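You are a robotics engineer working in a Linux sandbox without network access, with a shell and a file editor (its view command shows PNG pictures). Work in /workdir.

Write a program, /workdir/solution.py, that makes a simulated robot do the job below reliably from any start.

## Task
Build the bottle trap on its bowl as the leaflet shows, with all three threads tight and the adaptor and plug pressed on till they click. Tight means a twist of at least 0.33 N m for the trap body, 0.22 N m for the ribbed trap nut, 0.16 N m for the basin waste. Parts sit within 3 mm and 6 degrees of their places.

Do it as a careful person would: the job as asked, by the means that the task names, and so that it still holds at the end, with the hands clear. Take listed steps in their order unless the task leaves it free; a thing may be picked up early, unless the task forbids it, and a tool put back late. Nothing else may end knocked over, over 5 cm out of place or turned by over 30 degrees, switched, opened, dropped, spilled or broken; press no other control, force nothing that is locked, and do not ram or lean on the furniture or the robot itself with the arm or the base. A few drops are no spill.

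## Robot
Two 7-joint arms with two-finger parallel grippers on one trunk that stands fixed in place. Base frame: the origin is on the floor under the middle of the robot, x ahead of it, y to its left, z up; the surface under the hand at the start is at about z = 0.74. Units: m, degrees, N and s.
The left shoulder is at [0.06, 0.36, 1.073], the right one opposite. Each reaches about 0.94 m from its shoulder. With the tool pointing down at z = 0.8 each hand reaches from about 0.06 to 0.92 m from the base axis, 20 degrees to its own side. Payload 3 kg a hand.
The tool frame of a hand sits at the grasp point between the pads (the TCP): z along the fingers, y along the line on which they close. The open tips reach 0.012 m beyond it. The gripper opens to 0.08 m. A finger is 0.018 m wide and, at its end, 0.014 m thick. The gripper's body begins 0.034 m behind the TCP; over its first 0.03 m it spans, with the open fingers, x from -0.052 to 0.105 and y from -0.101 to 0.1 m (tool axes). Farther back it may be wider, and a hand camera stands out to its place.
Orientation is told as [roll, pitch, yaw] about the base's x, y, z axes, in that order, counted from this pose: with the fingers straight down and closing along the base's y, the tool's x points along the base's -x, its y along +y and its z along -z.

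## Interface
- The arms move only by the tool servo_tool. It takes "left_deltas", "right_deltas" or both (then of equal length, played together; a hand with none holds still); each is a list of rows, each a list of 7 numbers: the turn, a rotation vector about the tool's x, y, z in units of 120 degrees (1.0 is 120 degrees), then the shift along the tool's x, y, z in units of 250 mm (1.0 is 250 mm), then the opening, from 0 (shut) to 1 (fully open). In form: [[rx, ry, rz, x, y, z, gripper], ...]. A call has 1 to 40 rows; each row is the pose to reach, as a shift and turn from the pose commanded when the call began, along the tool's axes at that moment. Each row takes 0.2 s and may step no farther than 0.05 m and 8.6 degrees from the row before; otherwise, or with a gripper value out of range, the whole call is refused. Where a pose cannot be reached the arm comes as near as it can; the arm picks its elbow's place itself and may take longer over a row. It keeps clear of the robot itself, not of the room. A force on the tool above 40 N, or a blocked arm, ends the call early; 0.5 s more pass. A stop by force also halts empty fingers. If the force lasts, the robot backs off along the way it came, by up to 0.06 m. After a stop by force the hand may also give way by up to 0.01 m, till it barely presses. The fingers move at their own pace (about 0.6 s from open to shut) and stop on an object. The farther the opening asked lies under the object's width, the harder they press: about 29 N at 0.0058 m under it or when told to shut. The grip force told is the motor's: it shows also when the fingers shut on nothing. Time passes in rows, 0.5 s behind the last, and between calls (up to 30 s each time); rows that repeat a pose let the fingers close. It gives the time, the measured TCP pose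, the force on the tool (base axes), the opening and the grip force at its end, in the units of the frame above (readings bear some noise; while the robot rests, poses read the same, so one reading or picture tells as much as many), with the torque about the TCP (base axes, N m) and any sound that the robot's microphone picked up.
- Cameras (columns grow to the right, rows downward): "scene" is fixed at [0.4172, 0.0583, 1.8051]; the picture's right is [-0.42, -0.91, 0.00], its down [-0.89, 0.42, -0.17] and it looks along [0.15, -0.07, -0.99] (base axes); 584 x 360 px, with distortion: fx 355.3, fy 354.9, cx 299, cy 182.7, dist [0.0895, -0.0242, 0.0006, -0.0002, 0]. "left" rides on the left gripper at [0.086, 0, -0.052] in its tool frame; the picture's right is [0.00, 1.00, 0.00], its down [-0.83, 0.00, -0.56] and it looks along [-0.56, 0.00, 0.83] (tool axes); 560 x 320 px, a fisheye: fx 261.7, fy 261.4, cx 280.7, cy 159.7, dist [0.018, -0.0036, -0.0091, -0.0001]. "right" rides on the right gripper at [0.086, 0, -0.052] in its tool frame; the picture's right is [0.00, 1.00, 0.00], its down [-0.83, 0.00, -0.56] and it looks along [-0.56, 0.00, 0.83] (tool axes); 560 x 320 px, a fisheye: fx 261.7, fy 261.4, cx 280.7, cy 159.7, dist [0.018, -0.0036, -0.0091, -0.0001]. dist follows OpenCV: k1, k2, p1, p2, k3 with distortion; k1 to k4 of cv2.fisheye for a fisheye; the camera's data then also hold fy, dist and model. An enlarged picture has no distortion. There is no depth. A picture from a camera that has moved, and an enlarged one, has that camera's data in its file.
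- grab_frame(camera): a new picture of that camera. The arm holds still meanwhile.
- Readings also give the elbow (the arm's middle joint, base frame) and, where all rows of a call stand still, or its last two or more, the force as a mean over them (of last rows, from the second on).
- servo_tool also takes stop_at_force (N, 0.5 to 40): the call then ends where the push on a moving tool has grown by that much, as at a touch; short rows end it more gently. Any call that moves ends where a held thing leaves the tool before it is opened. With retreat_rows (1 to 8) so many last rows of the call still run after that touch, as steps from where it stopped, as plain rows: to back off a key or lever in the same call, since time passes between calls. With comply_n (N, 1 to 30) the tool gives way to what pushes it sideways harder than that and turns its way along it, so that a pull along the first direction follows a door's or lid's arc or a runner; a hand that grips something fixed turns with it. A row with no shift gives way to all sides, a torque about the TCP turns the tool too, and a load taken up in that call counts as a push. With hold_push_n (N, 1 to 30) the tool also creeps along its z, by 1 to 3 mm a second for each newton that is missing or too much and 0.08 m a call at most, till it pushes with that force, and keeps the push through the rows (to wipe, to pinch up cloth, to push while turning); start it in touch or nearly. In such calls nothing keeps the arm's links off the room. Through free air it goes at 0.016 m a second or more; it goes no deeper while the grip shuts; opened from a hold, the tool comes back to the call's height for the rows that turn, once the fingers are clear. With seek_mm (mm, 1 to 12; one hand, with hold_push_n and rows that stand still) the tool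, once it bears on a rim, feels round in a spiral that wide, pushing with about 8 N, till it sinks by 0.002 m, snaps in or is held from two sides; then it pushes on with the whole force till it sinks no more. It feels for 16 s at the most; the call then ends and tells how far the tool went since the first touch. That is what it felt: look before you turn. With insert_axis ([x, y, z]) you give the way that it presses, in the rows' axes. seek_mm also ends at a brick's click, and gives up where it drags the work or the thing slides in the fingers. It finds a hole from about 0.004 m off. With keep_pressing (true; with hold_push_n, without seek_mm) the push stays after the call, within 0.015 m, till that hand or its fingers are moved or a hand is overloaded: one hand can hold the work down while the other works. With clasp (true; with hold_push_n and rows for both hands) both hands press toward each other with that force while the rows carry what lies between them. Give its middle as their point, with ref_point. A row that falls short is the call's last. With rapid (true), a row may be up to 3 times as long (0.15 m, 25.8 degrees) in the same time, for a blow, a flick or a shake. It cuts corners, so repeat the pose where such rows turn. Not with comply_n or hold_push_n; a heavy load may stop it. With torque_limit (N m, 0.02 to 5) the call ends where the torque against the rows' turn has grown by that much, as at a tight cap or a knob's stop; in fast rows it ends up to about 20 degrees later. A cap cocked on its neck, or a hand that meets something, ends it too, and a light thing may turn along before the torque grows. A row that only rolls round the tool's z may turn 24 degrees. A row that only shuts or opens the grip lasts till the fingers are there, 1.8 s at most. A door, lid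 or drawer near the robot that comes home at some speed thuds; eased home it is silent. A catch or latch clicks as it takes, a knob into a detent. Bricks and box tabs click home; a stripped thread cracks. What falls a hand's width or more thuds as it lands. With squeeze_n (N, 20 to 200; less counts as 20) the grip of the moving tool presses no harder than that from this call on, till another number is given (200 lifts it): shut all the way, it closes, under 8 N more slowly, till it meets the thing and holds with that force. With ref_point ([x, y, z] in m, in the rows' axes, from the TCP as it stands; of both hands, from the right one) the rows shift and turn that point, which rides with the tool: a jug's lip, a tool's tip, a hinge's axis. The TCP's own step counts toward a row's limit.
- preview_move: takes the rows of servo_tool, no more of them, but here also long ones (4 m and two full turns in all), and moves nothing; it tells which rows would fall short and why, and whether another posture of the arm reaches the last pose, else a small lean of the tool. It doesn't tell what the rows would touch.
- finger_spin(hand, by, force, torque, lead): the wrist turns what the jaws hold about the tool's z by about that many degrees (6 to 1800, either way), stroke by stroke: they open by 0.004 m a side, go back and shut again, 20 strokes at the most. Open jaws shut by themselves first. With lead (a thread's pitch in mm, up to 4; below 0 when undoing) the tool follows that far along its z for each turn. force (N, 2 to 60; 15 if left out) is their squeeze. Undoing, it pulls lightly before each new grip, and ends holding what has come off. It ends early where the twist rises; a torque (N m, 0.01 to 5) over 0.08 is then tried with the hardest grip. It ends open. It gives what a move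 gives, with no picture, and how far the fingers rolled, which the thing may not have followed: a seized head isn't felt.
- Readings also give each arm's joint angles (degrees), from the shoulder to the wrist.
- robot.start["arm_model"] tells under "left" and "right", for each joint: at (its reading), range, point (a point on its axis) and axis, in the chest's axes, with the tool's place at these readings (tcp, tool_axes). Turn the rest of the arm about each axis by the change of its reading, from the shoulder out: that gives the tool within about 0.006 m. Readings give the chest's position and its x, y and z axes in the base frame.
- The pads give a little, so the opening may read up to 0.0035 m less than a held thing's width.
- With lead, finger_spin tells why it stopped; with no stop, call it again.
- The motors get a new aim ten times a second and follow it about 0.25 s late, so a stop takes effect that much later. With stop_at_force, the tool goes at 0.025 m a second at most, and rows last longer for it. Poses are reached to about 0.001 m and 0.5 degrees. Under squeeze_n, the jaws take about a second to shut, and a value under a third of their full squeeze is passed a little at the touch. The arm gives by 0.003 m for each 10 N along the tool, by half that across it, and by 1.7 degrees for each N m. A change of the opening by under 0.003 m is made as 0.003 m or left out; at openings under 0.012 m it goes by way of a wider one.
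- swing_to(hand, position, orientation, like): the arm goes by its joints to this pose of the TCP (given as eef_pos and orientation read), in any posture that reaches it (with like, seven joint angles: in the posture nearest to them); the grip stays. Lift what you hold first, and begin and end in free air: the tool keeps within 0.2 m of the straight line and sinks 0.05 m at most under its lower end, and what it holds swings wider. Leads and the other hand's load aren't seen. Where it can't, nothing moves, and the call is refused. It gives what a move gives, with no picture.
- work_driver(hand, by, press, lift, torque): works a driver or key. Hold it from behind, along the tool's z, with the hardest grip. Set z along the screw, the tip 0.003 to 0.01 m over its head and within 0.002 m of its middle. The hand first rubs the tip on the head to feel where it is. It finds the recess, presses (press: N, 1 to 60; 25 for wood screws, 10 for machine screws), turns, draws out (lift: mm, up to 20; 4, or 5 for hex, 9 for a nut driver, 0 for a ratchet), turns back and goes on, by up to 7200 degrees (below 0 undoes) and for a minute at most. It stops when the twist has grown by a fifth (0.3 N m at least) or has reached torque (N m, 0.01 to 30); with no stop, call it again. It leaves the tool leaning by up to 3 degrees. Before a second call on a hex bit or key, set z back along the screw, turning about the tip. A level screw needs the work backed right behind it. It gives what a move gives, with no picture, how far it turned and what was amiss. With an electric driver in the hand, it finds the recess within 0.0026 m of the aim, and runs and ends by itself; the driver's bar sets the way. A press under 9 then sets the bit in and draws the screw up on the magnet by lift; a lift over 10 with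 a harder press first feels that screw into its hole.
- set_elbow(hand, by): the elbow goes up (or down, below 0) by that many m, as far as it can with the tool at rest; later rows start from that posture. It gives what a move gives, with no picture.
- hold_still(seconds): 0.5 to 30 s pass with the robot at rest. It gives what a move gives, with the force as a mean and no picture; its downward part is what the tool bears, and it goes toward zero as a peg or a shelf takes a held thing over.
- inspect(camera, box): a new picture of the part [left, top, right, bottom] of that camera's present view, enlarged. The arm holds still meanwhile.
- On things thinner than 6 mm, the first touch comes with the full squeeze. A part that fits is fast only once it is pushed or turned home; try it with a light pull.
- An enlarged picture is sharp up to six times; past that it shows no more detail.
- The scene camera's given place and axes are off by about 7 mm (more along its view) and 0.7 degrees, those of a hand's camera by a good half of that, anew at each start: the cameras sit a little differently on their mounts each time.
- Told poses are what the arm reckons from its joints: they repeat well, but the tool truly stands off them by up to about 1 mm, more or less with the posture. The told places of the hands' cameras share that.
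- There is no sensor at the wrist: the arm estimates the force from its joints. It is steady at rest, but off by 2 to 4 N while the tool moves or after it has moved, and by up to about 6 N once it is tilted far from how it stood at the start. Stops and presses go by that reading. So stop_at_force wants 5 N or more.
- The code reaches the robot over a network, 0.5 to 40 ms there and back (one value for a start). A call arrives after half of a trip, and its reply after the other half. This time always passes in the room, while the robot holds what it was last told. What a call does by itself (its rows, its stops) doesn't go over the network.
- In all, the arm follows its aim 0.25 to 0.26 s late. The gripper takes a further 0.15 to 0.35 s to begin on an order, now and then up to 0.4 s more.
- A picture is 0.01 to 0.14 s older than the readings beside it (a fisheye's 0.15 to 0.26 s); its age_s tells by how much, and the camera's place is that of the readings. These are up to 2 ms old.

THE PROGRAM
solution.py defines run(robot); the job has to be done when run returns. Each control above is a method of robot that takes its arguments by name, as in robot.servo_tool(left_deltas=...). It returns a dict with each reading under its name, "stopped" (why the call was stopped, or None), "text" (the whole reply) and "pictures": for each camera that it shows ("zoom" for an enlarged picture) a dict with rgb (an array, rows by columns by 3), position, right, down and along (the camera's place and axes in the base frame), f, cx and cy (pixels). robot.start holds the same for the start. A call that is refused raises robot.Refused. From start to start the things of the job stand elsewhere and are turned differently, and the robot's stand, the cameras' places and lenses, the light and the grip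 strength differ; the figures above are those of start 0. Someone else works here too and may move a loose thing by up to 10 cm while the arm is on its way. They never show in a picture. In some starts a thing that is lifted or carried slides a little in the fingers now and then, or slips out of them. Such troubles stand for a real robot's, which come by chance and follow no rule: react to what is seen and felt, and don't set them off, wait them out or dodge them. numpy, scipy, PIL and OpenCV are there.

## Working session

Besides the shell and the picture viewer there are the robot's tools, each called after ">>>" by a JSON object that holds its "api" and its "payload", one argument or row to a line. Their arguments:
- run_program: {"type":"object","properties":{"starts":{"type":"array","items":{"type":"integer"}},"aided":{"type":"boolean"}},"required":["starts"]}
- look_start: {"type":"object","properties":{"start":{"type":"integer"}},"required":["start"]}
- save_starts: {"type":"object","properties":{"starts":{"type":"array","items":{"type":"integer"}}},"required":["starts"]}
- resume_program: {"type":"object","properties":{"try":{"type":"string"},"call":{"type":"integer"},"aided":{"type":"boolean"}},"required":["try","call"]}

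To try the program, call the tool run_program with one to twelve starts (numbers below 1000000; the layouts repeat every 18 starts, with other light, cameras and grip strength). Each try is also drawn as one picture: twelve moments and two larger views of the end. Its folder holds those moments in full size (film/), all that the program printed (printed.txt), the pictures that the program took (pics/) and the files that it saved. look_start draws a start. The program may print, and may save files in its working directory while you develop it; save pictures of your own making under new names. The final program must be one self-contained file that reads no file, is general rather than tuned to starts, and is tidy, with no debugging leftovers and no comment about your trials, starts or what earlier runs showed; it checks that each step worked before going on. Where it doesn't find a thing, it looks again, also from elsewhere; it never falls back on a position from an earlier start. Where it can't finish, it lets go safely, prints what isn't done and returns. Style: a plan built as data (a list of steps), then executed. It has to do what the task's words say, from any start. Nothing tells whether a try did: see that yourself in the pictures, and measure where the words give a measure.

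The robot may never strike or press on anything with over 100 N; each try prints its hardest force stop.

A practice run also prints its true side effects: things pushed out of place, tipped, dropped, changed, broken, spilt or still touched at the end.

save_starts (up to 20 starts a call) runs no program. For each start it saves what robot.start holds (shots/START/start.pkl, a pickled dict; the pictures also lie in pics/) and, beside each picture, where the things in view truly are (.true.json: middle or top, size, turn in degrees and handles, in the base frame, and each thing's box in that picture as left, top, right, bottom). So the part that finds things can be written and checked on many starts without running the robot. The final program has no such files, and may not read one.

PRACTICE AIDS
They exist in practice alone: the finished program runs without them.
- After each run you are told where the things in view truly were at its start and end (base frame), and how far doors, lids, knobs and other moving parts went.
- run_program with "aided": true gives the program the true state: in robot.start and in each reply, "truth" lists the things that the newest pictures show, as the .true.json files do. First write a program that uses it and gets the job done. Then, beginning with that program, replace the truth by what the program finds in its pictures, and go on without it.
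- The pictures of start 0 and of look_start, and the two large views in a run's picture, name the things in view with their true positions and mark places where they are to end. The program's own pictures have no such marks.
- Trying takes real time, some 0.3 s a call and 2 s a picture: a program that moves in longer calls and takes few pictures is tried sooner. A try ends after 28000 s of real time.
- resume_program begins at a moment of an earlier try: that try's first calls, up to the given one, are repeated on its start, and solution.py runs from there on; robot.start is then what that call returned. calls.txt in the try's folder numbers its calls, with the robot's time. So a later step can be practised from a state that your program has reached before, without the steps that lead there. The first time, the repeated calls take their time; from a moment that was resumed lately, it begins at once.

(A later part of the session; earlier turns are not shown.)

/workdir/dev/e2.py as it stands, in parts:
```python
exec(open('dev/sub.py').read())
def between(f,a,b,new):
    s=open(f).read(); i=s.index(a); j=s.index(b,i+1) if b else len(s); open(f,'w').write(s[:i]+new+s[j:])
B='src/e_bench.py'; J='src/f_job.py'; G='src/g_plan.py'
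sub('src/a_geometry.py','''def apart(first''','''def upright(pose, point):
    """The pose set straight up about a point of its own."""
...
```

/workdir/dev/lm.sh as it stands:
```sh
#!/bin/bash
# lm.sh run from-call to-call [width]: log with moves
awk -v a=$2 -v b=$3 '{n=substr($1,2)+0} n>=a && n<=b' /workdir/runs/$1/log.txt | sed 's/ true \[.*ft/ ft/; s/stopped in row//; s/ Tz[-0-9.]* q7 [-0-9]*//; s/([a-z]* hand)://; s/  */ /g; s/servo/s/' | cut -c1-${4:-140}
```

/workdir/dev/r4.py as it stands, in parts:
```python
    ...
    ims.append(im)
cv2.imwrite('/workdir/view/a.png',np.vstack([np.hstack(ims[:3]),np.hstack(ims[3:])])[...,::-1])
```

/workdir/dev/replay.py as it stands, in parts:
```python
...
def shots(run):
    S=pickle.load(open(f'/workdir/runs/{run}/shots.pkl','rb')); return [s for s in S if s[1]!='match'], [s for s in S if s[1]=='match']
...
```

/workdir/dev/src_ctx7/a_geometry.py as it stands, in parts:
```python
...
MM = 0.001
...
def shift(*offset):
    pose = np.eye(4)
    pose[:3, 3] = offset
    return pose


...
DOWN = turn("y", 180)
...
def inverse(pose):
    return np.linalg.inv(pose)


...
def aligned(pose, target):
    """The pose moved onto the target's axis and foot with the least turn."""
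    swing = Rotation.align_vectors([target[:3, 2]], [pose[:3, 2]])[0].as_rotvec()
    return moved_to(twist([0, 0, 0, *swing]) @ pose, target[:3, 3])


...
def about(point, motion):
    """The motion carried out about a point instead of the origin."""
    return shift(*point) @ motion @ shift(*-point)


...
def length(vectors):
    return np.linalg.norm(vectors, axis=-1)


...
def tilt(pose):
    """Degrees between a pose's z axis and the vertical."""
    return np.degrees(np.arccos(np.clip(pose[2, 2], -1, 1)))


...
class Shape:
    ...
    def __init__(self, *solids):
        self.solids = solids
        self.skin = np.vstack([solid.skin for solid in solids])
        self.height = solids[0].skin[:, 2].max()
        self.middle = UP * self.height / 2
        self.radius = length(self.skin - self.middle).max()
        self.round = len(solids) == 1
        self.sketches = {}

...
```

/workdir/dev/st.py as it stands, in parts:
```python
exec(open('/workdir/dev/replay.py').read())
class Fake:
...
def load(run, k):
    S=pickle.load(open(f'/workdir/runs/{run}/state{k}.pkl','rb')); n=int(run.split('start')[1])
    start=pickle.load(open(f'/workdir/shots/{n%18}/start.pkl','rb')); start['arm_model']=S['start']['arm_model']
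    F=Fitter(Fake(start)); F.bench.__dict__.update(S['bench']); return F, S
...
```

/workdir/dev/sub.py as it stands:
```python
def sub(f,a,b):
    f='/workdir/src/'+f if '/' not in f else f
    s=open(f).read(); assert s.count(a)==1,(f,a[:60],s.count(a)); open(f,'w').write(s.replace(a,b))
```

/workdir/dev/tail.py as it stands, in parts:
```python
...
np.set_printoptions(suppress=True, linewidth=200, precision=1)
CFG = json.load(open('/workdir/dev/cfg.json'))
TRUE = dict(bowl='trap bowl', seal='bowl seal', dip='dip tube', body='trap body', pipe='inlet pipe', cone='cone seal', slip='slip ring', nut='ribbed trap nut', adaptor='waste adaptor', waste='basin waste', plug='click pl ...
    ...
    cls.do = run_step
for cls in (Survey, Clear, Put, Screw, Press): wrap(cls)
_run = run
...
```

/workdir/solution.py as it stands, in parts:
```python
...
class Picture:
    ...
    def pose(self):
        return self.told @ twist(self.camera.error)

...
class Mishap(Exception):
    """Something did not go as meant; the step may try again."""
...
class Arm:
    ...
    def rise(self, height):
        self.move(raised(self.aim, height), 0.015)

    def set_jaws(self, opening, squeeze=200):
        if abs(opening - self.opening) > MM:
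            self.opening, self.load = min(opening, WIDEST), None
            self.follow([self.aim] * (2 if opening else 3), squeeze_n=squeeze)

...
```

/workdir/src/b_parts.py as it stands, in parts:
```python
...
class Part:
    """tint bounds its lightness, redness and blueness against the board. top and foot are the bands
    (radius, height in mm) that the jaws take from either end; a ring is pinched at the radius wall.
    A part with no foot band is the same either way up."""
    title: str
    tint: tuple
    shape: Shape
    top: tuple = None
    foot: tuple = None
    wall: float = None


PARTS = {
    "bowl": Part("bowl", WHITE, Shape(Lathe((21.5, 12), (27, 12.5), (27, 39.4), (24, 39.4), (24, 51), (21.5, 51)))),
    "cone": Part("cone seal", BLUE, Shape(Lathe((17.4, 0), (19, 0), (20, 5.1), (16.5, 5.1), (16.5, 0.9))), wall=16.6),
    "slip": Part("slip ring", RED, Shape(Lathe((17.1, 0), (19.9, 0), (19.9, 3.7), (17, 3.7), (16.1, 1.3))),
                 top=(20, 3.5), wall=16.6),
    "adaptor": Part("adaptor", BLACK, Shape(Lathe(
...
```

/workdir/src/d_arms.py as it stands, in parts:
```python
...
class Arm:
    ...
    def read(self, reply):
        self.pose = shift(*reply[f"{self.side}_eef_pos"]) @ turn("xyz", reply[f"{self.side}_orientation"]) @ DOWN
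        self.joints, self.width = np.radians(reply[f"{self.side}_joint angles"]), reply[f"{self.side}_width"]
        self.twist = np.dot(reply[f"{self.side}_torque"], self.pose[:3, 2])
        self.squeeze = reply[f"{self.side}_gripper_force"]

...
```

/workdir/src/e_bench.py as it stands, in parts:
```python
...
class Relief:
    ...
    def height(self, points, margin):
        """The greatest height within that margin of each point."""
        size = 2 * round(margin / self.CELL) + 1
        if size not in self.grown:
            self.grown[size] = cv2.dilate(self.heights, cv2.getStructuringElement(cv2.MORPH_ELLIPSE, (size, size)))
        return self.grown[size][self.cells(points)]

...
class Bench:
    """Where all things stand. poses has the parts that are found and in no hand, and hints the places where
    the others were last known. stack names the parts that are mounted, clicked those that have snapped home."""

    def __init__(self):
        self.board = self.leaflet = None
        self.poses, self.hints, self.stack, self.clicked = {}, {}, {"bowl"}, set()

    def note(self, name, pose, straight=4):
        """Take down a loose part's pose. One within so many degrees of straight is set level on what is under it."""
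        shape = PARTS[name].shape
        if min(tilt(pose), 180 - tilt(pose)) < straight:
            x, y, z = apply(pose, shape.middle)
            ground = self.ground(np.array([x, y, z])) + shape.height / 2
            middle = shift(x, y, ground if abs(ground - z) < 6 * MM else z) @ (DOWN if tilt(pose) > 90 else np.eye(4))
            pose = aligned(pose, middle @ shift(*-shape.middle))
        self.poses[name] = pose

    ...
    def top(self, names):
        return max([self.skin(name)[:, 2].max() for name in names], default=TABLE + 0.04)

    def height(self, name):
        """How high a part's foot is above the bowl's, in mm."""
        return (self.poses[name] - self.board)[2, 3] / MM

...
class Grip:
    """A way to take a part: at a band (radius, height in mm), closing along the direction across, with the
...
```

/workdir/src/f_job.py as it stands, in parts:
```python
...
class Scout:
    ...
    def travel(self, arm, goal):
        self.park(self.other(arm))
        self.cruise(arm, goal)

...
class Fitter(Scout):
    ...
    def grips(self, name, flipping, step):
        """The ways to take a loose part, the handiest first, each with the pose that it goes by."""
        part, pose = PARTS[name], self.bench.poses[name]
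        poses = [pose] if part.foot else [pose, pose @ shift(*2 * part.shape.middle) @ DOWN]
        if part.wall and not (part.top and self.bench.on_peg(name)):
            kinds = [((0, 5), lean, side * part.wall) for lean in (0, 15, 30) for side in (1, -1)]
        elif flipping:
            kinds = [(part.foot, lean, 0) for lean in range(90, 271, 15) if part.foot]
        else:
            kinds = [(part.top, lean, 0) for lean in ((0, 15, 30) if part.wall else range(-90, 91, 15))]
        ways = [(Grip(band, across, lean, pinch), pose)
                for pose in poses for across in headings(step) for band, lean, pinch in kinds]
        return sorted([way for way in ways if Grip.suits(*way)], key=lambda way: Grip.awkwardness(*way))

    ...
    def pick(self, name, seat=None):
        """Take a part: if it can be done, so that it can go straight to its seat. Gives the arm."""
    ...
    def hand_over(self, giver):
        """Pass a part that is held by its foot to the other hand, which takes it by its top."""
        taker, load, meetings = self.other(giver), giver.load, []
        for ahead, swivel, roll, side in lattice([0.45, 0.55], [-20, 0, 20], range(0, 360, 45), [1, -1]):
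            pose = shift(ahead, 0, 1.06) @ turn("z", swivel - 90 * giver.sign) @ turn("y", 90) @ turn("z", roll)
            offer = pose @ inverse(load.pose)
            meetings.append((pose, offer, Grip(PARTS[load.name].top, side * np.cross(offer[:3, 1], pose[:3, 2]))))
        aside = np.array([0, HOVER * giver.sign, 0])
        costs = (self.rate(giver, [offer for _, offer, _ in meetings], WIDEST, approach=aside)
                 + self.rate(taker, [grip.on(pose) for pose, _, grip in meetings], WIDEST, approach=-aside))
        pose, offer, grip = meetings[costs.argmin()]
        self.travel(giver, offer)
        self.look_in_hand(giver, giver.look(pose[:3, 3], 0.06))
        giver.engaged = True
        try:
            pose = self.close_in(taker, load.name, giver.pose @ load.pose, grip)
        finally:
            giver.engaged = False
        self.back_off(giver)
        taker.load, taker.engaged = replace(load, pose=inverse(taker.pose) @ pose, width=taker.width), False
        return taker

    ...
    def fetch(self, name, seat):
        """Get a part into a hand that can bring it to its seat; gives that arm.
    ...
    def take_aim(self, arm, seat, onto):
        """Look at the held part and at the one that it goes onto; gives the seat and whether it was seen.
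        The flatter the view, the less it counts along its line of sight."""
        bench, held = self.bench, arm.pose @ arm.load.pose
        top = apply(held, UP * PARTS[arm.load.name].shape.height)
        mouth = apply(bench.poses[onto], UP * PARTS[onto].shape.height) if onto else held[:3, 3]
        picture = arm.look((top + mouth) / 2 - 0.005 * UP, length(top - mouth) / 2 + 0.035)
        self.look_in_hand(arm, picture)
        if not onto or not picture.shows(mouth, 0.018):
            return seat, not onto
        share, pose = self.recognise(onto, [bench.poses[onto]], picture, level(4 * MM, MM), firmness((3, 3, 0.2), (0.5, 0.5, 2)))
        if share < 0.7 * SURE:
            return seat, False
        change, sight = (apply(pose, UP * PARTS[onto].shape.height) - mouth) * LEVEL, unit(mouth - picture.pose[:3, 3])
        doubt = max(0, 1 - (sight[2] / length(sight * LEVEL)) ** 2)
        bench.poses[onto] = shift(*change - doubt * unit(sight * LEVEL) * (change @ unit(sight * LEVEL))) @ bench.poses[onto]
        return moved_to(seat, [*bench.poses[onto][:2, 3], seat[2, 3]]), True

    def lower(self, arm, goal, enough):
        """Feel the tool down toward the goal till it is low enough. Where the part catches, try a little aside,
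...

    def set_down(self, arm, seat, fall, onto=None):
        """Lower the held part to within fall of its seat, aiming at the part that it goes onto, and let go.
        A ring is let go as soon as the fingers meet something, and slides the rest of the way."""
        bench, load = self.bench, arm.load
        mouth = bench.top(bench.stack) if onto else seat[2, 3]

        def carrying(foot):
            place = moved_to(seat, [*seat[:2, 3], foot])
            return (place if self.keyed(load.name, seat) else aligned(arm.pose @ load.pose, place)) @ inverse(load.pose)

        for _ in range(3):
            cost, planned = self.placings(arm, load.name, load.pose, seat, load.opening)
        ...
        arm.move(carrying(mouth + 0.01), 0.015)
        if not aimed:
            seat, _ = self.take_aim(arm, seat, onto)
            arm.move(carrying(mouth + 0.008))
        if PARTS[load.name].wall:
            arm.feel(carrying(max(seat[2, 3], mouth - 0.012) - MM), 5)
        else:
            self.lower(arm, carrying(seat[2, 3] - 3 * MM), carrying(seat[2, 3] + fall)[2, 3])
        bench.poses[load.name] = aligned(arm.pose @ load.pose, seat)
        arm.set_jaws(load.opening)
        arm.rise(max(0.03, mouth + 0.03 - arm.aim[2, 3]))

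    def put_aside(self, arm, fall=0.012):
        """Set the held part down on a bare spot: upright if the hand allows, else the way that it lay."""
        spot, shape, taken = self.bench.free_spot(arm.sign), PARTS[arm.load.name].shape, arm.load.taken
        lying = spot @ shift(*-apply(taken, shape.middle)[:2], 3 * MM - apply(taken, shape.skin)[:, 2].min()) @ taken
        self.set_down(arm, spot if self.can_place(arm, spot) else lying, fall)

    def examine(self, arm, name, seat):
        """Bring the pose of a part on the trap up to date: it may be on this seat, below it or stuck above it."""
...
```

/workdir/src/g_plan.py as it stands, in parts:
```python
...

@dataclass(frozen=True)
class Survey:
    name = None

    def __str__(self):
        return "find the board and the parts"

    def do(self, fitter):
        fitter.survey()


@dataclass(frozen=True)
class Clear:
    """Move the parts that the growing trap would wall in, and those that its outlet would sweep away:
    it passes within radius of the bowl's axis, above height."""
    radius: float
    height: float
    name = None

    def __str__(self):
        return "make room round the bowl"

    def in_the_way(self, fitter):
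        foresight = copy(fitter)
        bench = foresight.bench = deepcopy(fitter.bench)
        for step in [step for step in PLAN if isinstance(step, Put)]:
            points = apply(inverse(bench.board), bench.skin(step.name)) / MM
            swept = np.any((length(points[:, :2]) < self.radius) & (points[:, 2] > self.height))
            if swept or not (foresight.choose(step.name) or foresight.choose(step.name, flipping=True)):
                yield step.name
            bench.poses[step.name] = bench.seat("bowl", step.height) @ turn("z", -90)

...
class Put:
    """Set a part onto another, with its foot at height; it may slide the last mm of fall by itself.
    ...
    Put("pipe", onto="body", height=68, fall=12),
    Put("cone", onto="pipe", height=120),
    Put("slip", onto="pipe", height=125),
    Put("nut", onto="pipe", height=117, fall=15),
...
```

```bash
cd /workdir; for r in runs/03[569]_start*; do grep -h "heard" $r/log.txt | grep -v "thud" | sed 's/ Tz.*q7 [-0-9]*//; s/stops so far[^|]*|//; s/stopped in row//; s/([a-z]* hand)//; s/  */ /g' | awk '{print $5,$6,$7,$8,$NF, $(NF-1), $(NF-2)}' | tr '\n' ';'; echo; done | cut -c1-200 | head -24; awk '/=== /{on=($4==7)} on' runs/039_start228/log.txt | grep -v '  \. ' | sed 's/ moved \[[^]]*\]//; s/  */ /g' | cut -c1-140 | head -40
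```

```text
servo31 [686.7 1.6 938.4] TOUCH : 30;servo24 [683.6 0.5 982.2] TOUCH : 23;
servo31 [634.5 -50.5 937.8] TOUCH : 29;servo23 [635. -49.6 982.1] TOUCH : 20;



servo32 [583.7 0.6 938.6] TOUCH : 29;
servo32 [733.2 -1.4 938.3] TOUCH : 32;servo23 [734.6 0. 982.1] TOUCH : 23;
servo31 [584. -50.9 938. TOUCH : 28;servo24 [584.5 -50.4 982.2] TOUCH : 21;
servo30 [633.8 -99.1 937.7] TOUCH : 28;servo23 [634.7 -98.2 981.9] TOUCH : 19;
servo31 [683.1 -99.5 937.5] TOUCH : 29;servo23 [683.9 -98.4 981.9] TOUCH : 21;

servo32 [ 532.7 -101. TOUCH : 29;servo24 [ 533.6 -101.4 TOUCH : 22;

servo31 [583. -51.1 938. TOUCH : 28;servo24 [583.4 -49.9 982.3] TOUCH : 20;
servo32 [533.8 -0.8 938.3] TOUCH : 26;servo24 [534. 2. 982.1] TOUCH : 21;
servo32 [534. -51. 938.5] TOUCH : 29;servo25 [533.9 -50.5 982.5] TOUCH : 21;
servo31 [685.2 -49.2 937.9] TOUCH : 31;servo24 [684.1 -50.5 982.2] TOUCH : 23;
servo31 [583.9 -1.4 938.2] TOUCH : 27;servo24 [584.4 0.8 982.8] TOUCH : 21;
servo32 [ 736.8 -148.4 TOUCH : 31;servo24 [ 734.6 -148.8 TOUCH : 23;
servo32 [684.2 -0.2 938. TOUCH : 31;servo24 [683.7 -0.3 982.1] TOUCH : 22;
servo31 [581. -98.6 938.1] TOUCH : 29;servo24 [582.4 -98.4 982.1] TOUCH : 22;
servo28 [683.5 -1.7 938.8] TOUCH : 26;servo24 [684.2 0.6 982.4] TOUCH : 23;
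servo31 [733.5 -50.6 937. TOUCH : 31;servo24 [733.5 -49.4 981.3] TOUCH : 23;
servo31 [534.7 50.7 938.2] TOUCH : 26;servo24 [532.9 52.2 982.3] TOUCH : 20;
[156 445s] === 7 put the cone seal onto the inlet pipe (try 0) real 979s cpu 58s
[156 445s] ASIDE cone
[156 445s] choose cone ('left', 0, -16.6, [1.0, -0.0, 0.0])
[159 450s] ov053_cone share 0.87 err [-0.2 -1.5 0.3] tilt 1/0 true [ 573. -150. 763.] yaw -90.0 ft [0.761, 0.766]
[167 465s] ov054_cone share 0.80 err [-0.4 -2.3 -0.4] tilt 2/1 true [548. 105. 795.] yaw -91.0 ft [0.792, 0.798]
[171 471s] choose cone seat ('right', 0, -16.6, [0.5, 0.87, 0.0])
[175 485s] ov055_cone share 0.99 err [-0.2 0.5 -0.2] tilt 1/0 true [548. 106. 754.] yaw -91.0 ft [0.752, 0.757]
[181 496s] MISHAP the fingers missed the cone seal
[181 496s] === 7 put the cone seal onto the inlet pipe (try 1) real 1081s cpu 62s
[186 512s] hunt cone x1 0.91 0s err [ 0.3 -1.4 -6.3] tilt 1/0 true [559. 60. 754.] yaw -90.0 ft [0.752, 0.757] [np.float64(0.0), np.float64(
[186 512s] choose cone seat None
[186 512s] choose cone None
[186 512s] choose cone flip None
[186 512s] choose cone seat tight None
[186 512s] choose cone tight None
[186 512s] choose cone flip tight None
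[186 512s] MISHAP there is no way to take the cone seal
[186 512s] === 7 put the cone seal onto the inlet pipe (try 2) real 1105s cpu 65s
[190 523s] hunt cone x1 0.96 0s err [-0.2 -0.4 -5.3] tilt 2/0 true [559. 60. 754.] yaw -90.0 ft [0.752, 0.757] [np.float64(0.0)]
[190 523s] choose cone seat ('right', 0, 16.6, [0.0, 1.0, 0.0])
[194 537s] ov056_cone share 0.97 err [-0.3 -0.2 -0.6] tilt 0/0 true [559. 60. 754.] yaw -90.0 ft [0.752, 0.757]
[200 547s] MISHAP the fingers missed the cone seal
[200 547s] === 7 put the cone seal onto the inlet pipe (try 3) real 1158s cpu 67s
[205 563s] hunt cone x1 0.93 0s err [-0. -0.9 -5. ] tilt 2/0 true [559. 60. 754.] yaw -90.0 ft [0.752, 0.757] [np.float64(0.0), np.float64(0
[205 563s] choose cone seat ('left', 0, 16.6, [0.5, 0.87, 0.0])
[208 569s] ov057_cone share 0.99 err [-0.5 -1. 0.1] tilt 1/0 true [559. 60. 754.] yaw -90.0 ft [0.752, 0.757]
[216 584s] ov058_cone share 0.79 err [ 0.4 -0.9 -0. ] tilt 3/2 true [683. 1. 950.] yaw -30.0 ft [0.947, 0.953]
[216 584s] ov059_pipe share 0.69 err [ 0.9 -1.1 -0.4] tilt 0/0 true [683. 0. 864.] yaw 100.0 ft [0.82, 0.908]
[222 592s] ov060_cone share 0.92 err [ 0.1 -0.3 -0.3] tilt 19/19 true [683. 0. 905.] yaw -27.0 ft [0.894, 0.917]
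[234 624s] ov061_cone share 0.95 err [-0.1 0.2 -0.9] tilt 15/15 true [683. -2. 906.] yaw -27.0 ft [0.896, 0.916]
[234 624s] MISHAP the cone seal does not sit right
[234 624s] === 7 put the cone seal onto the inlet pipe (try 4) real 1301s cpu 74s
[236 628s] ov062_cone share 0.96 err [-0.5 0.3 -0.3] tilt 15/15 true [683. -2. 906.] yaw -27.0 ft [0.896, 0.916]
[246 650s] ov063_cone share 0.85 err [ 0.5 -1.1 0.6] tilt 3/0 true [683. 0. 874.] yaw -28.0 ft [0.872, 0.877]
[246 650s] done: err [ 0.5 -1.1 0.6] tilt 0/0 true [683. 0. 874.] yaw -28.0 ft [0.872, 0.877]
```

```bash
cd /workdir; for r in runs/03[4-9]_start*; do t=$(grep -E "ov[0-9]*_pipe" $r/log.txt | tail -1 | sed 's/.*tilt \([0-9/]*\).*/\1/'); echo -n "$(basename $r | sed s/_start/:/) $t; "; done; echo; awk '/=== /{on=($4==6)} on' runs/039_start230/log.txt | grep -v '  \. ' | sed 's/ moved \[[^]]*\]//; s/  */ /g' | cut -c1-140; dev/lm.sh 039_start228 178 181 170; dev/lm.sh 039_start228 197 200 170;  ls runs/039_start230/*pipe*
```

```text
034:25 ; 035:198 0/0; 035:199 0/0; 035:201 0/0; 035:202 0/0; 035:203 0/0; 035:204 0/0; 035:205 0/0; 035:207 0/0; 035:208 0/0; 035:209 0/0; 035:210 0/0; 035:211 0/0; 036:199 ; 036:200 0/0; 036:201 0/0; 036:202 0/0; 036:203 0/0; 036:204 0/0; 036:206 0/0; 036:210 0/0; 036:212 0/0; 036:213 0/0; 036:214 0/0; 036:215 0/0; 037:199 ; 038:216 0/0; 038:217 0/0; 038:218 0/0; 038:219 0/0; 038:220 0/0; 038:221 0/0; 038:222 0/0; 038:223 0/0; 038:224 0/0; 038:225 0/0; 038:226 0/0; 038:227 0/0; 039:228 0/0; 039:229 0/0; 039:230 0/180; 039:231 0/0; 039:232 0/0; 039:233 0/0; 039:237 0/0; 039:238 0/0; 039:241 0/0; 039:242 0/0; 
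[144 402s] === 6 put the inlet pipe onto the trap body (try 0) real 841s cpu 45s
[144 402s] choose pipe seat ('right', 0, 0, [-1.0, 0.0, 0.0])
[147 407s] ov048_pipe share 0.93 err [-0.2 -0.3 -1. ] tilt 0/0 true [449. 65. 796.] yaw -78.0 ft [0.752, 0.84]
[152 417s] MISHAP the inlet pipe slipped out of the fingers
[152 417s] === 6 put the inlet pipe onto the trap body (try 1) real 869s cpu 46s
[156 426s] hunt pipe x1 0.00 0s err [130.2 58.8 8.6] tilt 4/90 true [478. -55. 767.] yaw -21.0 ft [0.745, 0.789] [np.float64(0.0), np.float6
[156 426s] hunt pipe x49 0.84 2s err [-0.4 -0.1 0.1] tilt 89/90 true [478. -55. 767.] yaw -21.0 ft [0.745, 0.789] [np.float64(0.0), np.float
[158 430s] ov049_pipe share 0.84 err [-0.4 -0.4 -1. ] tilt 89/90 true [478. -55. 767.] yaw -21.0 ft [0.745, 0.789]
[158 430s] choose pipe seat ('right', -45, 0, [-0.97, 0.26, 0.0])
[161 435s] ov050_pipe share 0.98 err [-0.2 -0.2 -0.2] tilt 90/90 true [478. -55. 767.] yaw -21.0 ft [0.745, 0.789]
[167 449s] ov051_pipe share 0.84 err [ 0.4 0.1 -1.1] tilt 0/180 true [ 583. -101. 956.] yaw 69.0 ft [0.912, 1.0]
[167 449s] ov052_pipe share 0.84 err [ 0.4 0.2 -0.9] tilt 0/180 true [ 583. -101. 956.] yaw 69.0 ft [0.912, 1.0]
[167 449s] ov053_body share 0.68 err [ 0.3 1.2 -2.3] tilt 0/0 true [ 583. -114. 834.] yaw -90.0 ft [0.796, 0.872]
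[173 463s] ov054_pipe share 0.92 err [ 0.4 0.1 -0.4] tilt 0/180 true [ 583. -100. 864.] yaw 69.0 ft [0.82, 0.908]
[173 463s] done: err [ 0.4 0.1 -0.4] tilt 0/180 true [ 583. -100. 864.] yaw 69.0 ft [0.82, 0.908]
[178 492s] . r s19 [540.3 92.3 769.1] [ -0.1 0. -30. ] w14.6 g0 F[1.1 0.7 1.3] 17 TOUCH
[179 493s] . r s1 [540.3 92.4 769.1] [ -0.1 0. -30. ] w14.6 g0 F[0.8 0.4 2.6] 
[180 495s] . r s3 [539.7 91.6 767.9] [ 0.1 0. -30.2] w0.0 g16 F[ 1.1 0.7 -0.1] 
[181 496s] . r s2 [539.7 91.6 767.9] [ 0.1 0. -30.2] w14.0 g0 F[ 1.1 0.8 -0.1] 
[181 496s] MISHAP the fingers missed the cone seal
[181 496s] === 7 put the cone seal onto the inlet pipe (try 1) real 1081s cpu 62s
[197 544s] . r s19 [558.5 76.6 764. ] [ 0. 0. -0.2] w14.2 g0 F[1.2 0.8 0.6] 19 TOUCH
[198 545s] . r s1 [558.6 76.4 764. ] [ 0.1 0. -0.2] w14.0 g0 F[-0.3 2.3 3.4] 
[199 546s] . r s3 [558.9 75.7 764.1] [ 0. 0. -0.2] w10.0 g0 F[1. 0. 0.7] stops so far: 1, the hardest at 40 N | 1 the force on the tool passed its limit at 40 N (the read
[200 547s] . r s2 [558.9 75.9 764.1] [ 0. 0. -0.2] w13.9 g0 F[1.1 0.9 0.4] stops so far: 1, the hardest at 40 N
[200 547s] MISHAP the fingers missed the cone seal
[200 547s] === 7 put the cone seal onto the inlet pipe (try 3) real 1158s cpu 67s
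runs/039_start230/ov026_pipe.jpg
runs/039_start230/ov027_pipe.jpg
runs/039_start230/ov028_pipe.jpg
runs/039_start230/ov048_pipe.jpg
runs/039_start230/ov049_pipe.jpg
runs/039_start230/ov050_pipe.jpg
runs/039_start230/ov051_pipe.jpg
runs/039_start230/ov052_pipe.jpg
runs/039_start230/ov054_pipe.jpg
runs/039_start230/ov060_pipe.jpg
runs/039_start230/ov067_pipe.jpg
runs/039_start230/ov073_pipe.jpg
runs/039_start230/ov080_pipe.jpg
```

```bash
cd /workdir; cat > /tmp/v.py <<'E'
exec(open('/workdir/dev/replay.py').read())
P,M=shots('039_start230'); ims=[]
for c in (147,161,158,167,173,315):
    s=[s for s in P if s[0]==c][-1]; im=cv2.imdecode(s[2]['rgb'],1)[...,::-1].copy(); cv2.putText(im,str(c),(5,22),0,.7,(0,255,255),2); ims.append(im)
cv2.imwrite('/workdir/view/a.png',np.vstack([np.hstack(ims[:3]),np.hstack(ims[3:])]))
E
python3 /tmp/v.py; python3 - <<'E'
import json
for t in json.load(open('/workdir/shots/14/pics/000_scene.true.json')) if 0 else []: print(t)
E
ls shots/14 shots/14/pics; python3 -c "
import json,glob
d=json.load(open(glob.glob('/workdir/shots/14/**/*scene.true.json',recursive=True)[0]))
for t in (d if isinstance(d,list) else d.get('things',d)):
    if 'pipe' in str(t) or 'slip' in str(t): print(t)"
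```

```text
shots/14:
pics
start.pkl

shots/14/pics:
000_left.json
000_left.png
000_left.true.json
000_right.json
000_right.png
000_right.true.json
000_scene.json
000_scene.png
000_scene.true.json
{'name': 'inlet pipe', 'centre': [0.606, -0.034, 0.796], 'size': [0.03, 0.032, 0.088], 'yaw': -78.0, 'tilt': 0, 'foot_top_z': [0.752, 0.84], 'box': [280, 168, 294, 207]}
{'name': 'slip ring', 'centre': [0.643, 0.05, 0.763], 'size': [0.039, 0.039, 0.004], 'yaw': -90.0, 'tilt': 0, 'foot_top_z': [0.761, 0.765], 'box': [267, 173, 280, 184]}
```

View /workdir/view/a.png

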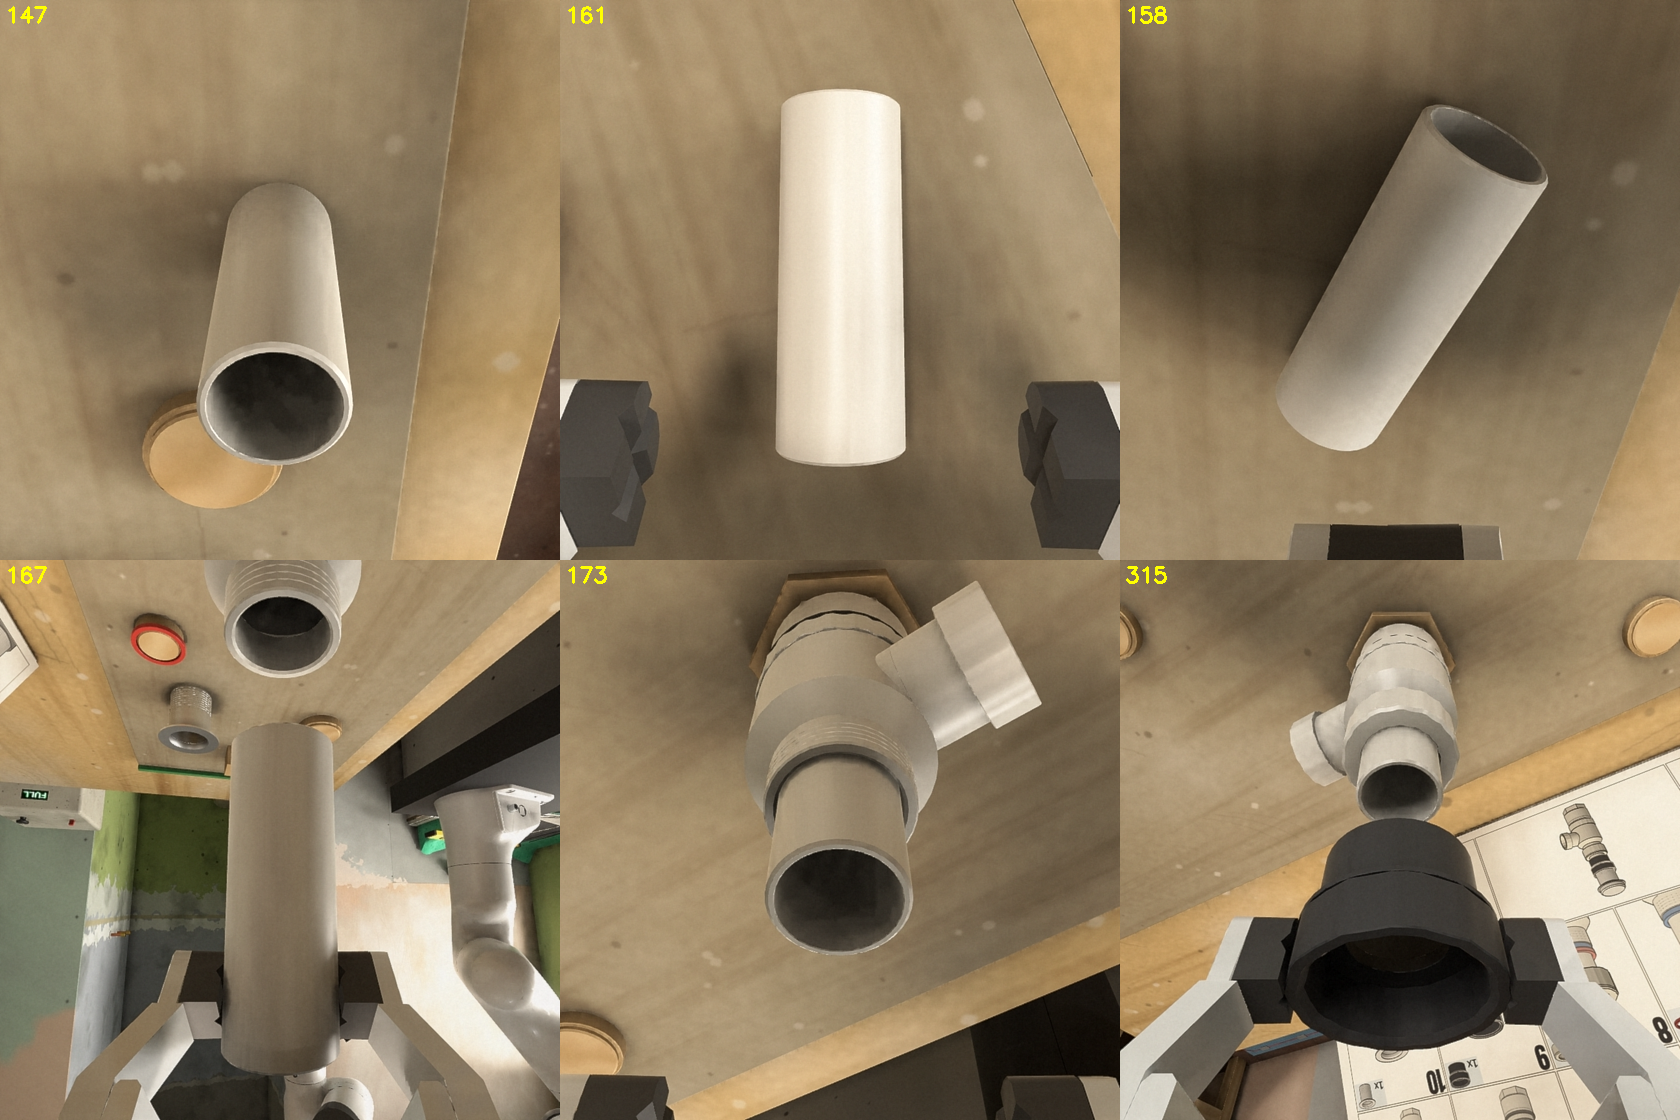

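```bash
cd /workdir; for r in runs/039_start*; do awk '/=== /{on=($4==11)} on' $r/log.txt | grep -B1 -E "servo2 .* g0" | tail -2 | head -1 | sed 's/ Tz.*q7 [-0-9]*//; s/stops so far[^|]*|//;s/  */ /g' | cut -c1-130;  awk '/=== /{on=($4==11)} on' $r/log.txt | grep "done:" | sed 's/.*ft/      ft/'; done | paste - -; for r in 035_start204 036_start210 036_start213; do grep -A8 "MISHAP the inlet pipe" runs/$r/log.txt | grep -m2 "hunt" | cut -c1-110; done; for r in runs/039_start*; do echo -n "$(basename $r) "; awk '/=== /{on=($4==7||$4==8)} on' $r/log.txt | grep -E 'ov[0-9]*_(cone|slip)' | awk '/ft \[0\.8[7-9]/' | sed 's/.*ov[0-9]*_\(.\).*tilt [0-9]*.\([0-9]*\).*/\1\2/' | tr '\n' ' '; echo; done
```

```text
[330 894s] . r servo11 [684.5 -0.4 932.5] [ -0.3 1. -30.5] w47.7 g42 F[0.8 0.3 1.3] stopped in row 11 (right hand): TOUCH	      ft [0.9, 0.937]
[284 739s] . r servo11 [ 533.1 -100.4 932.3] [ 0.2 -0.2 29.9] w47.6 g36 F[-1.3 -1.5 0.3] stopped in row 11 (right hand): TOUCH	      ft [0.9, 0.937]
[317 845s] . r servo11 [582.5 -99.9 929.2] [ 0.2 -0.7 -30. ] w48.1 g35 F[-1.2 -1.4 1.3] 	      ft [0.89, 0.926]
[271 723s] . r servo11 [683.9 0.2 932. ] [ 0. 0.5 59.6] w47.7 g36 F[-0.2 1.5 5. ] 	      ft [0.9, 0.937]
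[291 742s] . r servo11 [733.6 -48.4 933.4] [ 0.5 0.3 15. ] w48.1 g40 F[-0.3 -0.7 2.8] 	      ft [0.9, 0.937]
[301 784s] . l servo11 [534.8 50.4 931.5] [ -0.1 0.5 -104.9] w47.8 g32 F[-2.4 0.7 5.5] 	      ft [0.9, 0.936]
[330 899s] . r servo11 [534.6 -1.1 932.8] [ 0.2 0.5 -30.3] w48.1 g40 F[ 0. -1. 4.7] 	      ft [0.9, 0.937]
[291 785s] . r servo11 [536.1 -48.7 931.8] [ 0.6 17.4 0.6] w48.1 g39 F[-2.2 -0.5 5.4] 	      ft [0.899, 0.937]
[320 833s] . r servo11 [733.1 0.4 931.6] [ 0.2 1.1 -30. ] w48.2 g44 F[ 0. -1. 4.8] 	      ft [0.9, 0.937]
[290 710s] . r servo11 [ 733.9 -149.3 932.2] [ 0.4 0.3 14.9] w48.4 g35 F[-0.2 -1.7 4. ] 	      ft [0.901, 0.937]
[193 577s] hunt pipe x1 0.00 0s err [-86.1 106.8  60.5] tilt 2/90 true [553. 138. 767.] yaw -57.0 ft [0.752, 0
[193 577s] hunt pipe x49 0.83 2s err [-0.  -1.1 -1.4] tilt 91/90 true [553. 138. 767.] yaw -57.0 ft [0.752, 0.
[153 421s] hunt pipe x1 0.85 0s err [0.7 0.3 0.3] tilt 0/0 true [674. 114. 796.] yaw 99.0 ft [0.752, 0.84] [np
[142 396s] hunt pipe x1 0.75 0s err [-0.8 -1.6  0.3] tilt 0/0 true [599.  91. 796.] yaw 70.0 ft [0.752, 0.84] 
039_start228 c19 c15 c15 c0 s0 
039_start229 c0 s15 s0 
039_start230 c0 s31 s0 
039_start231 c0 s0 
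039_start232 c26 c0 s0 
039_start233 c0 s22 s14 s14 s0 
039_start237 c17 c0 s32 s0 
039_start238 c0 s31 s0 
039_start241 c9 c0 s22 s0 
039_start242 c8 c0 s12 s0 
```

```bash
cd /workdir; cat > /tmp/e1.py <<'E'
exec(open('dev/sub.py').read())
sub('a_geometry.py','''        self.radius = length(self.skin - self.middle).max()
''','''        self.flip = about(self.middle, DOWN)
        self.radius = length(self.skin - self.middle).max()
''')
sub('f_job.py','[pose, pose @ shift(*2 * part.shape.middle) @ DOWN]','[pose, pose @ part.shape.flip]')
sub('b_parts.py','A part with no foot band is the same either way up.','A part with no foot band looks the same either way up.')
sub('e_bench.py','''the others were last known. stack names the parts that are mounted, clicked those that have snapped home."""''',
'''the others were last known. stack names the parts that are mounted, clicked those that have snapped home,
    and toppled those that have lain on their side."""''')
sub('e_bench.py','''        self.poses, self.hints, self.stack, self.clicked = {}, {}, {"bowl"}, set()
''','''        self.poses, self.hints, self.stack, self.clicked, self.toppled = {}, {}, {"bowl"}, set(), set()
''')
sub('e_bench.py','''        if min(tilt(pose), 180 - tilt(pose)) < straight:
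''','''        slant = min(tilt(pose), 180 - tilt(pose))
        if slant > 45:
            self.toppled.add(name)
        if slant < straight:
''')
sub('e_bench.py','ground if abs(ground - z) < 6 * MM else z','ground if z - ground < 6 * MM else z')
sub('f_job.py','''    def set_down(self, arm, seat, fall, onto=None):
        """Lower the held part to within fall of its seat, aiming at the part that it goes onto, and let go.
        A ring is let go as soon as the fingers meet something, and slides the rest of the way."""
''','''    def offer(self, arm, seat, fall, onto=None):
        """Lower the held part to within fall of its seat, aiming at the part that it goes onto; gives that seat.
        A ring only goes till the fingers meet something."""
''')
sub('f_job.py','''        bench.poses[load.name] = aligned(arm.pose @ load.pose, seat)
        arm.set_jaws(load.opening)
        arm.rise(max(0.03, mouth + 0.03 - arm.aim[2, 3]))
''','''        return seat

    def set_down(self, arm, seat, fall, onto=None):
        """Offer the held part to its seat and let go: it slides the rest of the way."""
        bench, load = self.bench, arm.load
        seat = self.offer(arm, seat, fall, onto)
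        bench.poses[load.name] = aligned(arm.pose @ load.pose, seat)
        arm.set_jaws(load.opening)
        arm.rise(0.03 + (max(0, bench.top(bench.stack) - arm.aim[2, 3]) if onto else 0))
''')
sub('f_job.py','''            offer = pose @ inverse(load.pose)
            meetings.append((pose, offer, Grip(PARTS[load.name].top, side * np.cross(offer[:3, 1], pose[:3, 2]))))
''','''            tool = pose @ inverse(load.pose)
            meetings.append((pose, tool, Grip(PARTS[load.name].top, side * np.cross(tool[:3, 1], pose[:3, 2]))))
''')
sub('f_job.py','[offer for _, offer, _ in meetings]','[tool for _, tool, _ in meetings]')
sub('f_job.py','''        pose, offer, grip = meetings[costs.argmin()]
        self.travel(giver, offer)
''','''        pose, tool, grip = meetings[costs.argmin()]
        self.travel(giver, tool)
''')
sub('g_plan.py','''@dataclass(frozen=True)
class Screw:''','''@dataclass(frozen=True)
class Prove:
    """The ends of a part look alike, but only its top grips the part that is named in by, and holds it above height.
    So if it has toppled, try that part on it, and turn it over if there is no grip."""
    name: str
    by: str
    height: float

    def __str__(self):
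        return f"make sure that the {PARTS[self.name].title} is the right way up"

    def do(self, fitter):
        bench, name = fitter.bench, self.name
        if name not in bench.toppled:
            return
        seat = bench.seat(name, self.height + 1)
        arm = fitter.fetch(self.by, seat)
        fitter.offer(arm, seat, 0.008, name)
        gripped = (arm.pose @ arm.load.pose - bench.board)[2, 3] > self.height * MM
        arm.rise(0.03)
        fitter.put_aside(arm)
        fitter.examine(arm, name, bench.poses[name])
        if not gripped:
            arm = fitter.pick(name)
            arm.load.pose = arm.load.pose @ PARTS[name].shape.flip
            fitter.hand_over(arm)
            raise Mishap(f"the {PARTS[name].title} was upside down")


@dataclass(frozen=True)
class Screw:''')
sub('g_plan.py','''    Put("cone", onto="pipe", height=120),
''','''    Prove("pipe", by="adaptor", height=143),
    Put("cone", onto="pipe", height=120),
''')
E
python3 /tmp/e1.py; python3 - <<'E'
p='/workdir/dev/tail.py'; s=open(p).read()
s=s.replace("(Survey, Clear, Put, Screw, Press)","(Survey, Clear, Put, Prove, Screw, Press)")
s=s.replace("def print(*a, **k):\n    if k or not","def print(*a, **k):\n    if k or not")
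s=s.replace("startswith(('While', 'Not done'))","startswith('Not done')").replace("startswith('Not done'))","startswith('Not done')")
open(p,'w').write(s)
import json; json.dump({"mishaps":6,"keep":1,"resume":{"463":{"state":"039_start230/state6.pkl","patch":"bench.poses['pipe']=step.seat(bench); bench.toppled={'pipe'}","stop":"put the cone seal onto the inlet pipe"}}},open('/workdir/dev/cfg.json','w'))
E
./build.sh tail; grep -n "_print" solution.py; grep -n "^173 " runs/039_start230/calls.txt
```

```text
1840 solution.py
1744:np.set_printoptions(suppress=True, linewidth=200, precision=1)
173:173 462.9 s inspect
```

>>> {"api": "resume_program", "payload": {
  "try": "039_start230",
  "call": 173,
  "aided": true
}}

```text
start 230: the program ran to its end; ended at 816 s after 152 calls; force stops 0; side effects: bt bowl tipped; picture: runs/040_start230/film.png
truly, at the start (base frame, m): bowl seal middle [0.473, 0.15, 0.763], turned -90.0 degrees; dip tube middle [0.486, -0.176, 0.776], turned 95.0 degrees; inlet pipe middle [0.606, -0.034, 0.796], turned -78.0 degrees; cone seal middle [0.473, -0.25, 0.763], turned -90.0 degrees; slip ring middle [0.643, 0.05, 0.763], turned -90.0 degrees; trap body middle [0.513, -0.334, 0.778], turned -167.0 degrees; ribbed trap nut middle [0.663, -0.143, 0.762], turned -27.0 degrees; waste adaptor middle [0.553, -0.429, 0.77], turned -80.0 degrees; basin waste middle [0.619, 0.129, 0.776], turned 69.0 degrees; click plug middle [0.481, 0.243, 0.769], turned 113.0 degrees; trap bowl middle [0.583, -0.1, 0.778], turned -90.0 degrees; bottle trap board middle [0.548, -0.1, 0.759], turned -90.0 degrees; bottle trap leaflet middle [0.846, -0.085, 0.873], turned -91.0 degrees
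truly, at the end (base frame, m): bowl seal middle [0.579, -0.04, 0.781], turned -111.0 degrees; dip tube middle [0.574, -0.038, 0.78], turned 67.0 degrees; inlet pipe middle [0.51, -0.014, 0.778], turned -100.0 degrees; cone seal middle [0.473, -0.25, 0.763], turned -90.0 degrees; slip ring middle [0.504, 0.066, 0.754], turned 179.0 degrees; trap body middle [0.537, -0.038, 0.785], turned -111.0 degrees; ribbed trap nut middle [0.663, -0.143, 0.762], turned -27.0 degrees; waste adaptor middle [0.456, -0.001, 0.776], turned -91.0 degrees; basin waste middle [0.619, 0.129, 0.776], turned 69.0 degrees; click plug middle [0.481, 0.243, 0.769], turned 113.0 degrees; trap bowl middle [0.594, -0.046, 0.781], turned -111.0 degrees; bottle trap board middle [0.548, -0.1, 0.759], turned -90.0 degrees; white and blue tile middle [0.395, 0.1, 0.557], turned 180.0 degrees; white and blue tile middle [0.395, 0.18, 0.557], turned 1.0 degrees; mosaic border board middle [0.507, -0.1, 0.55], turned -90.0 degrees; plain green tile middle [0.395, 0.26, 0.557], turned -93.0 degrees
truly, parts that move: bench leaf turns from 0 (shut) to 90 (open) degrees: -0 at the start, -0 to -0 on the way, -0 at the end
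While trying to make sure that the inlet pipe is the right way up: the inlet pipe was upside down.
While trying to make sure that the inlet pipe is the right way up: the inlet pipe is not on the trap.
While trying to put the inlet pipe onto the trap body: the fingers missed the inlet pipe.
While trying to put the inlet pipe onto the trap body: there is no way to take the inlet pipe.
While trying to put the inlet pipe onto the trap body: there is no way to take the inlet pipe.
MISHAP put the inlet pipe onto the trap body there is no way to take the inlet pipe
stopped early
```

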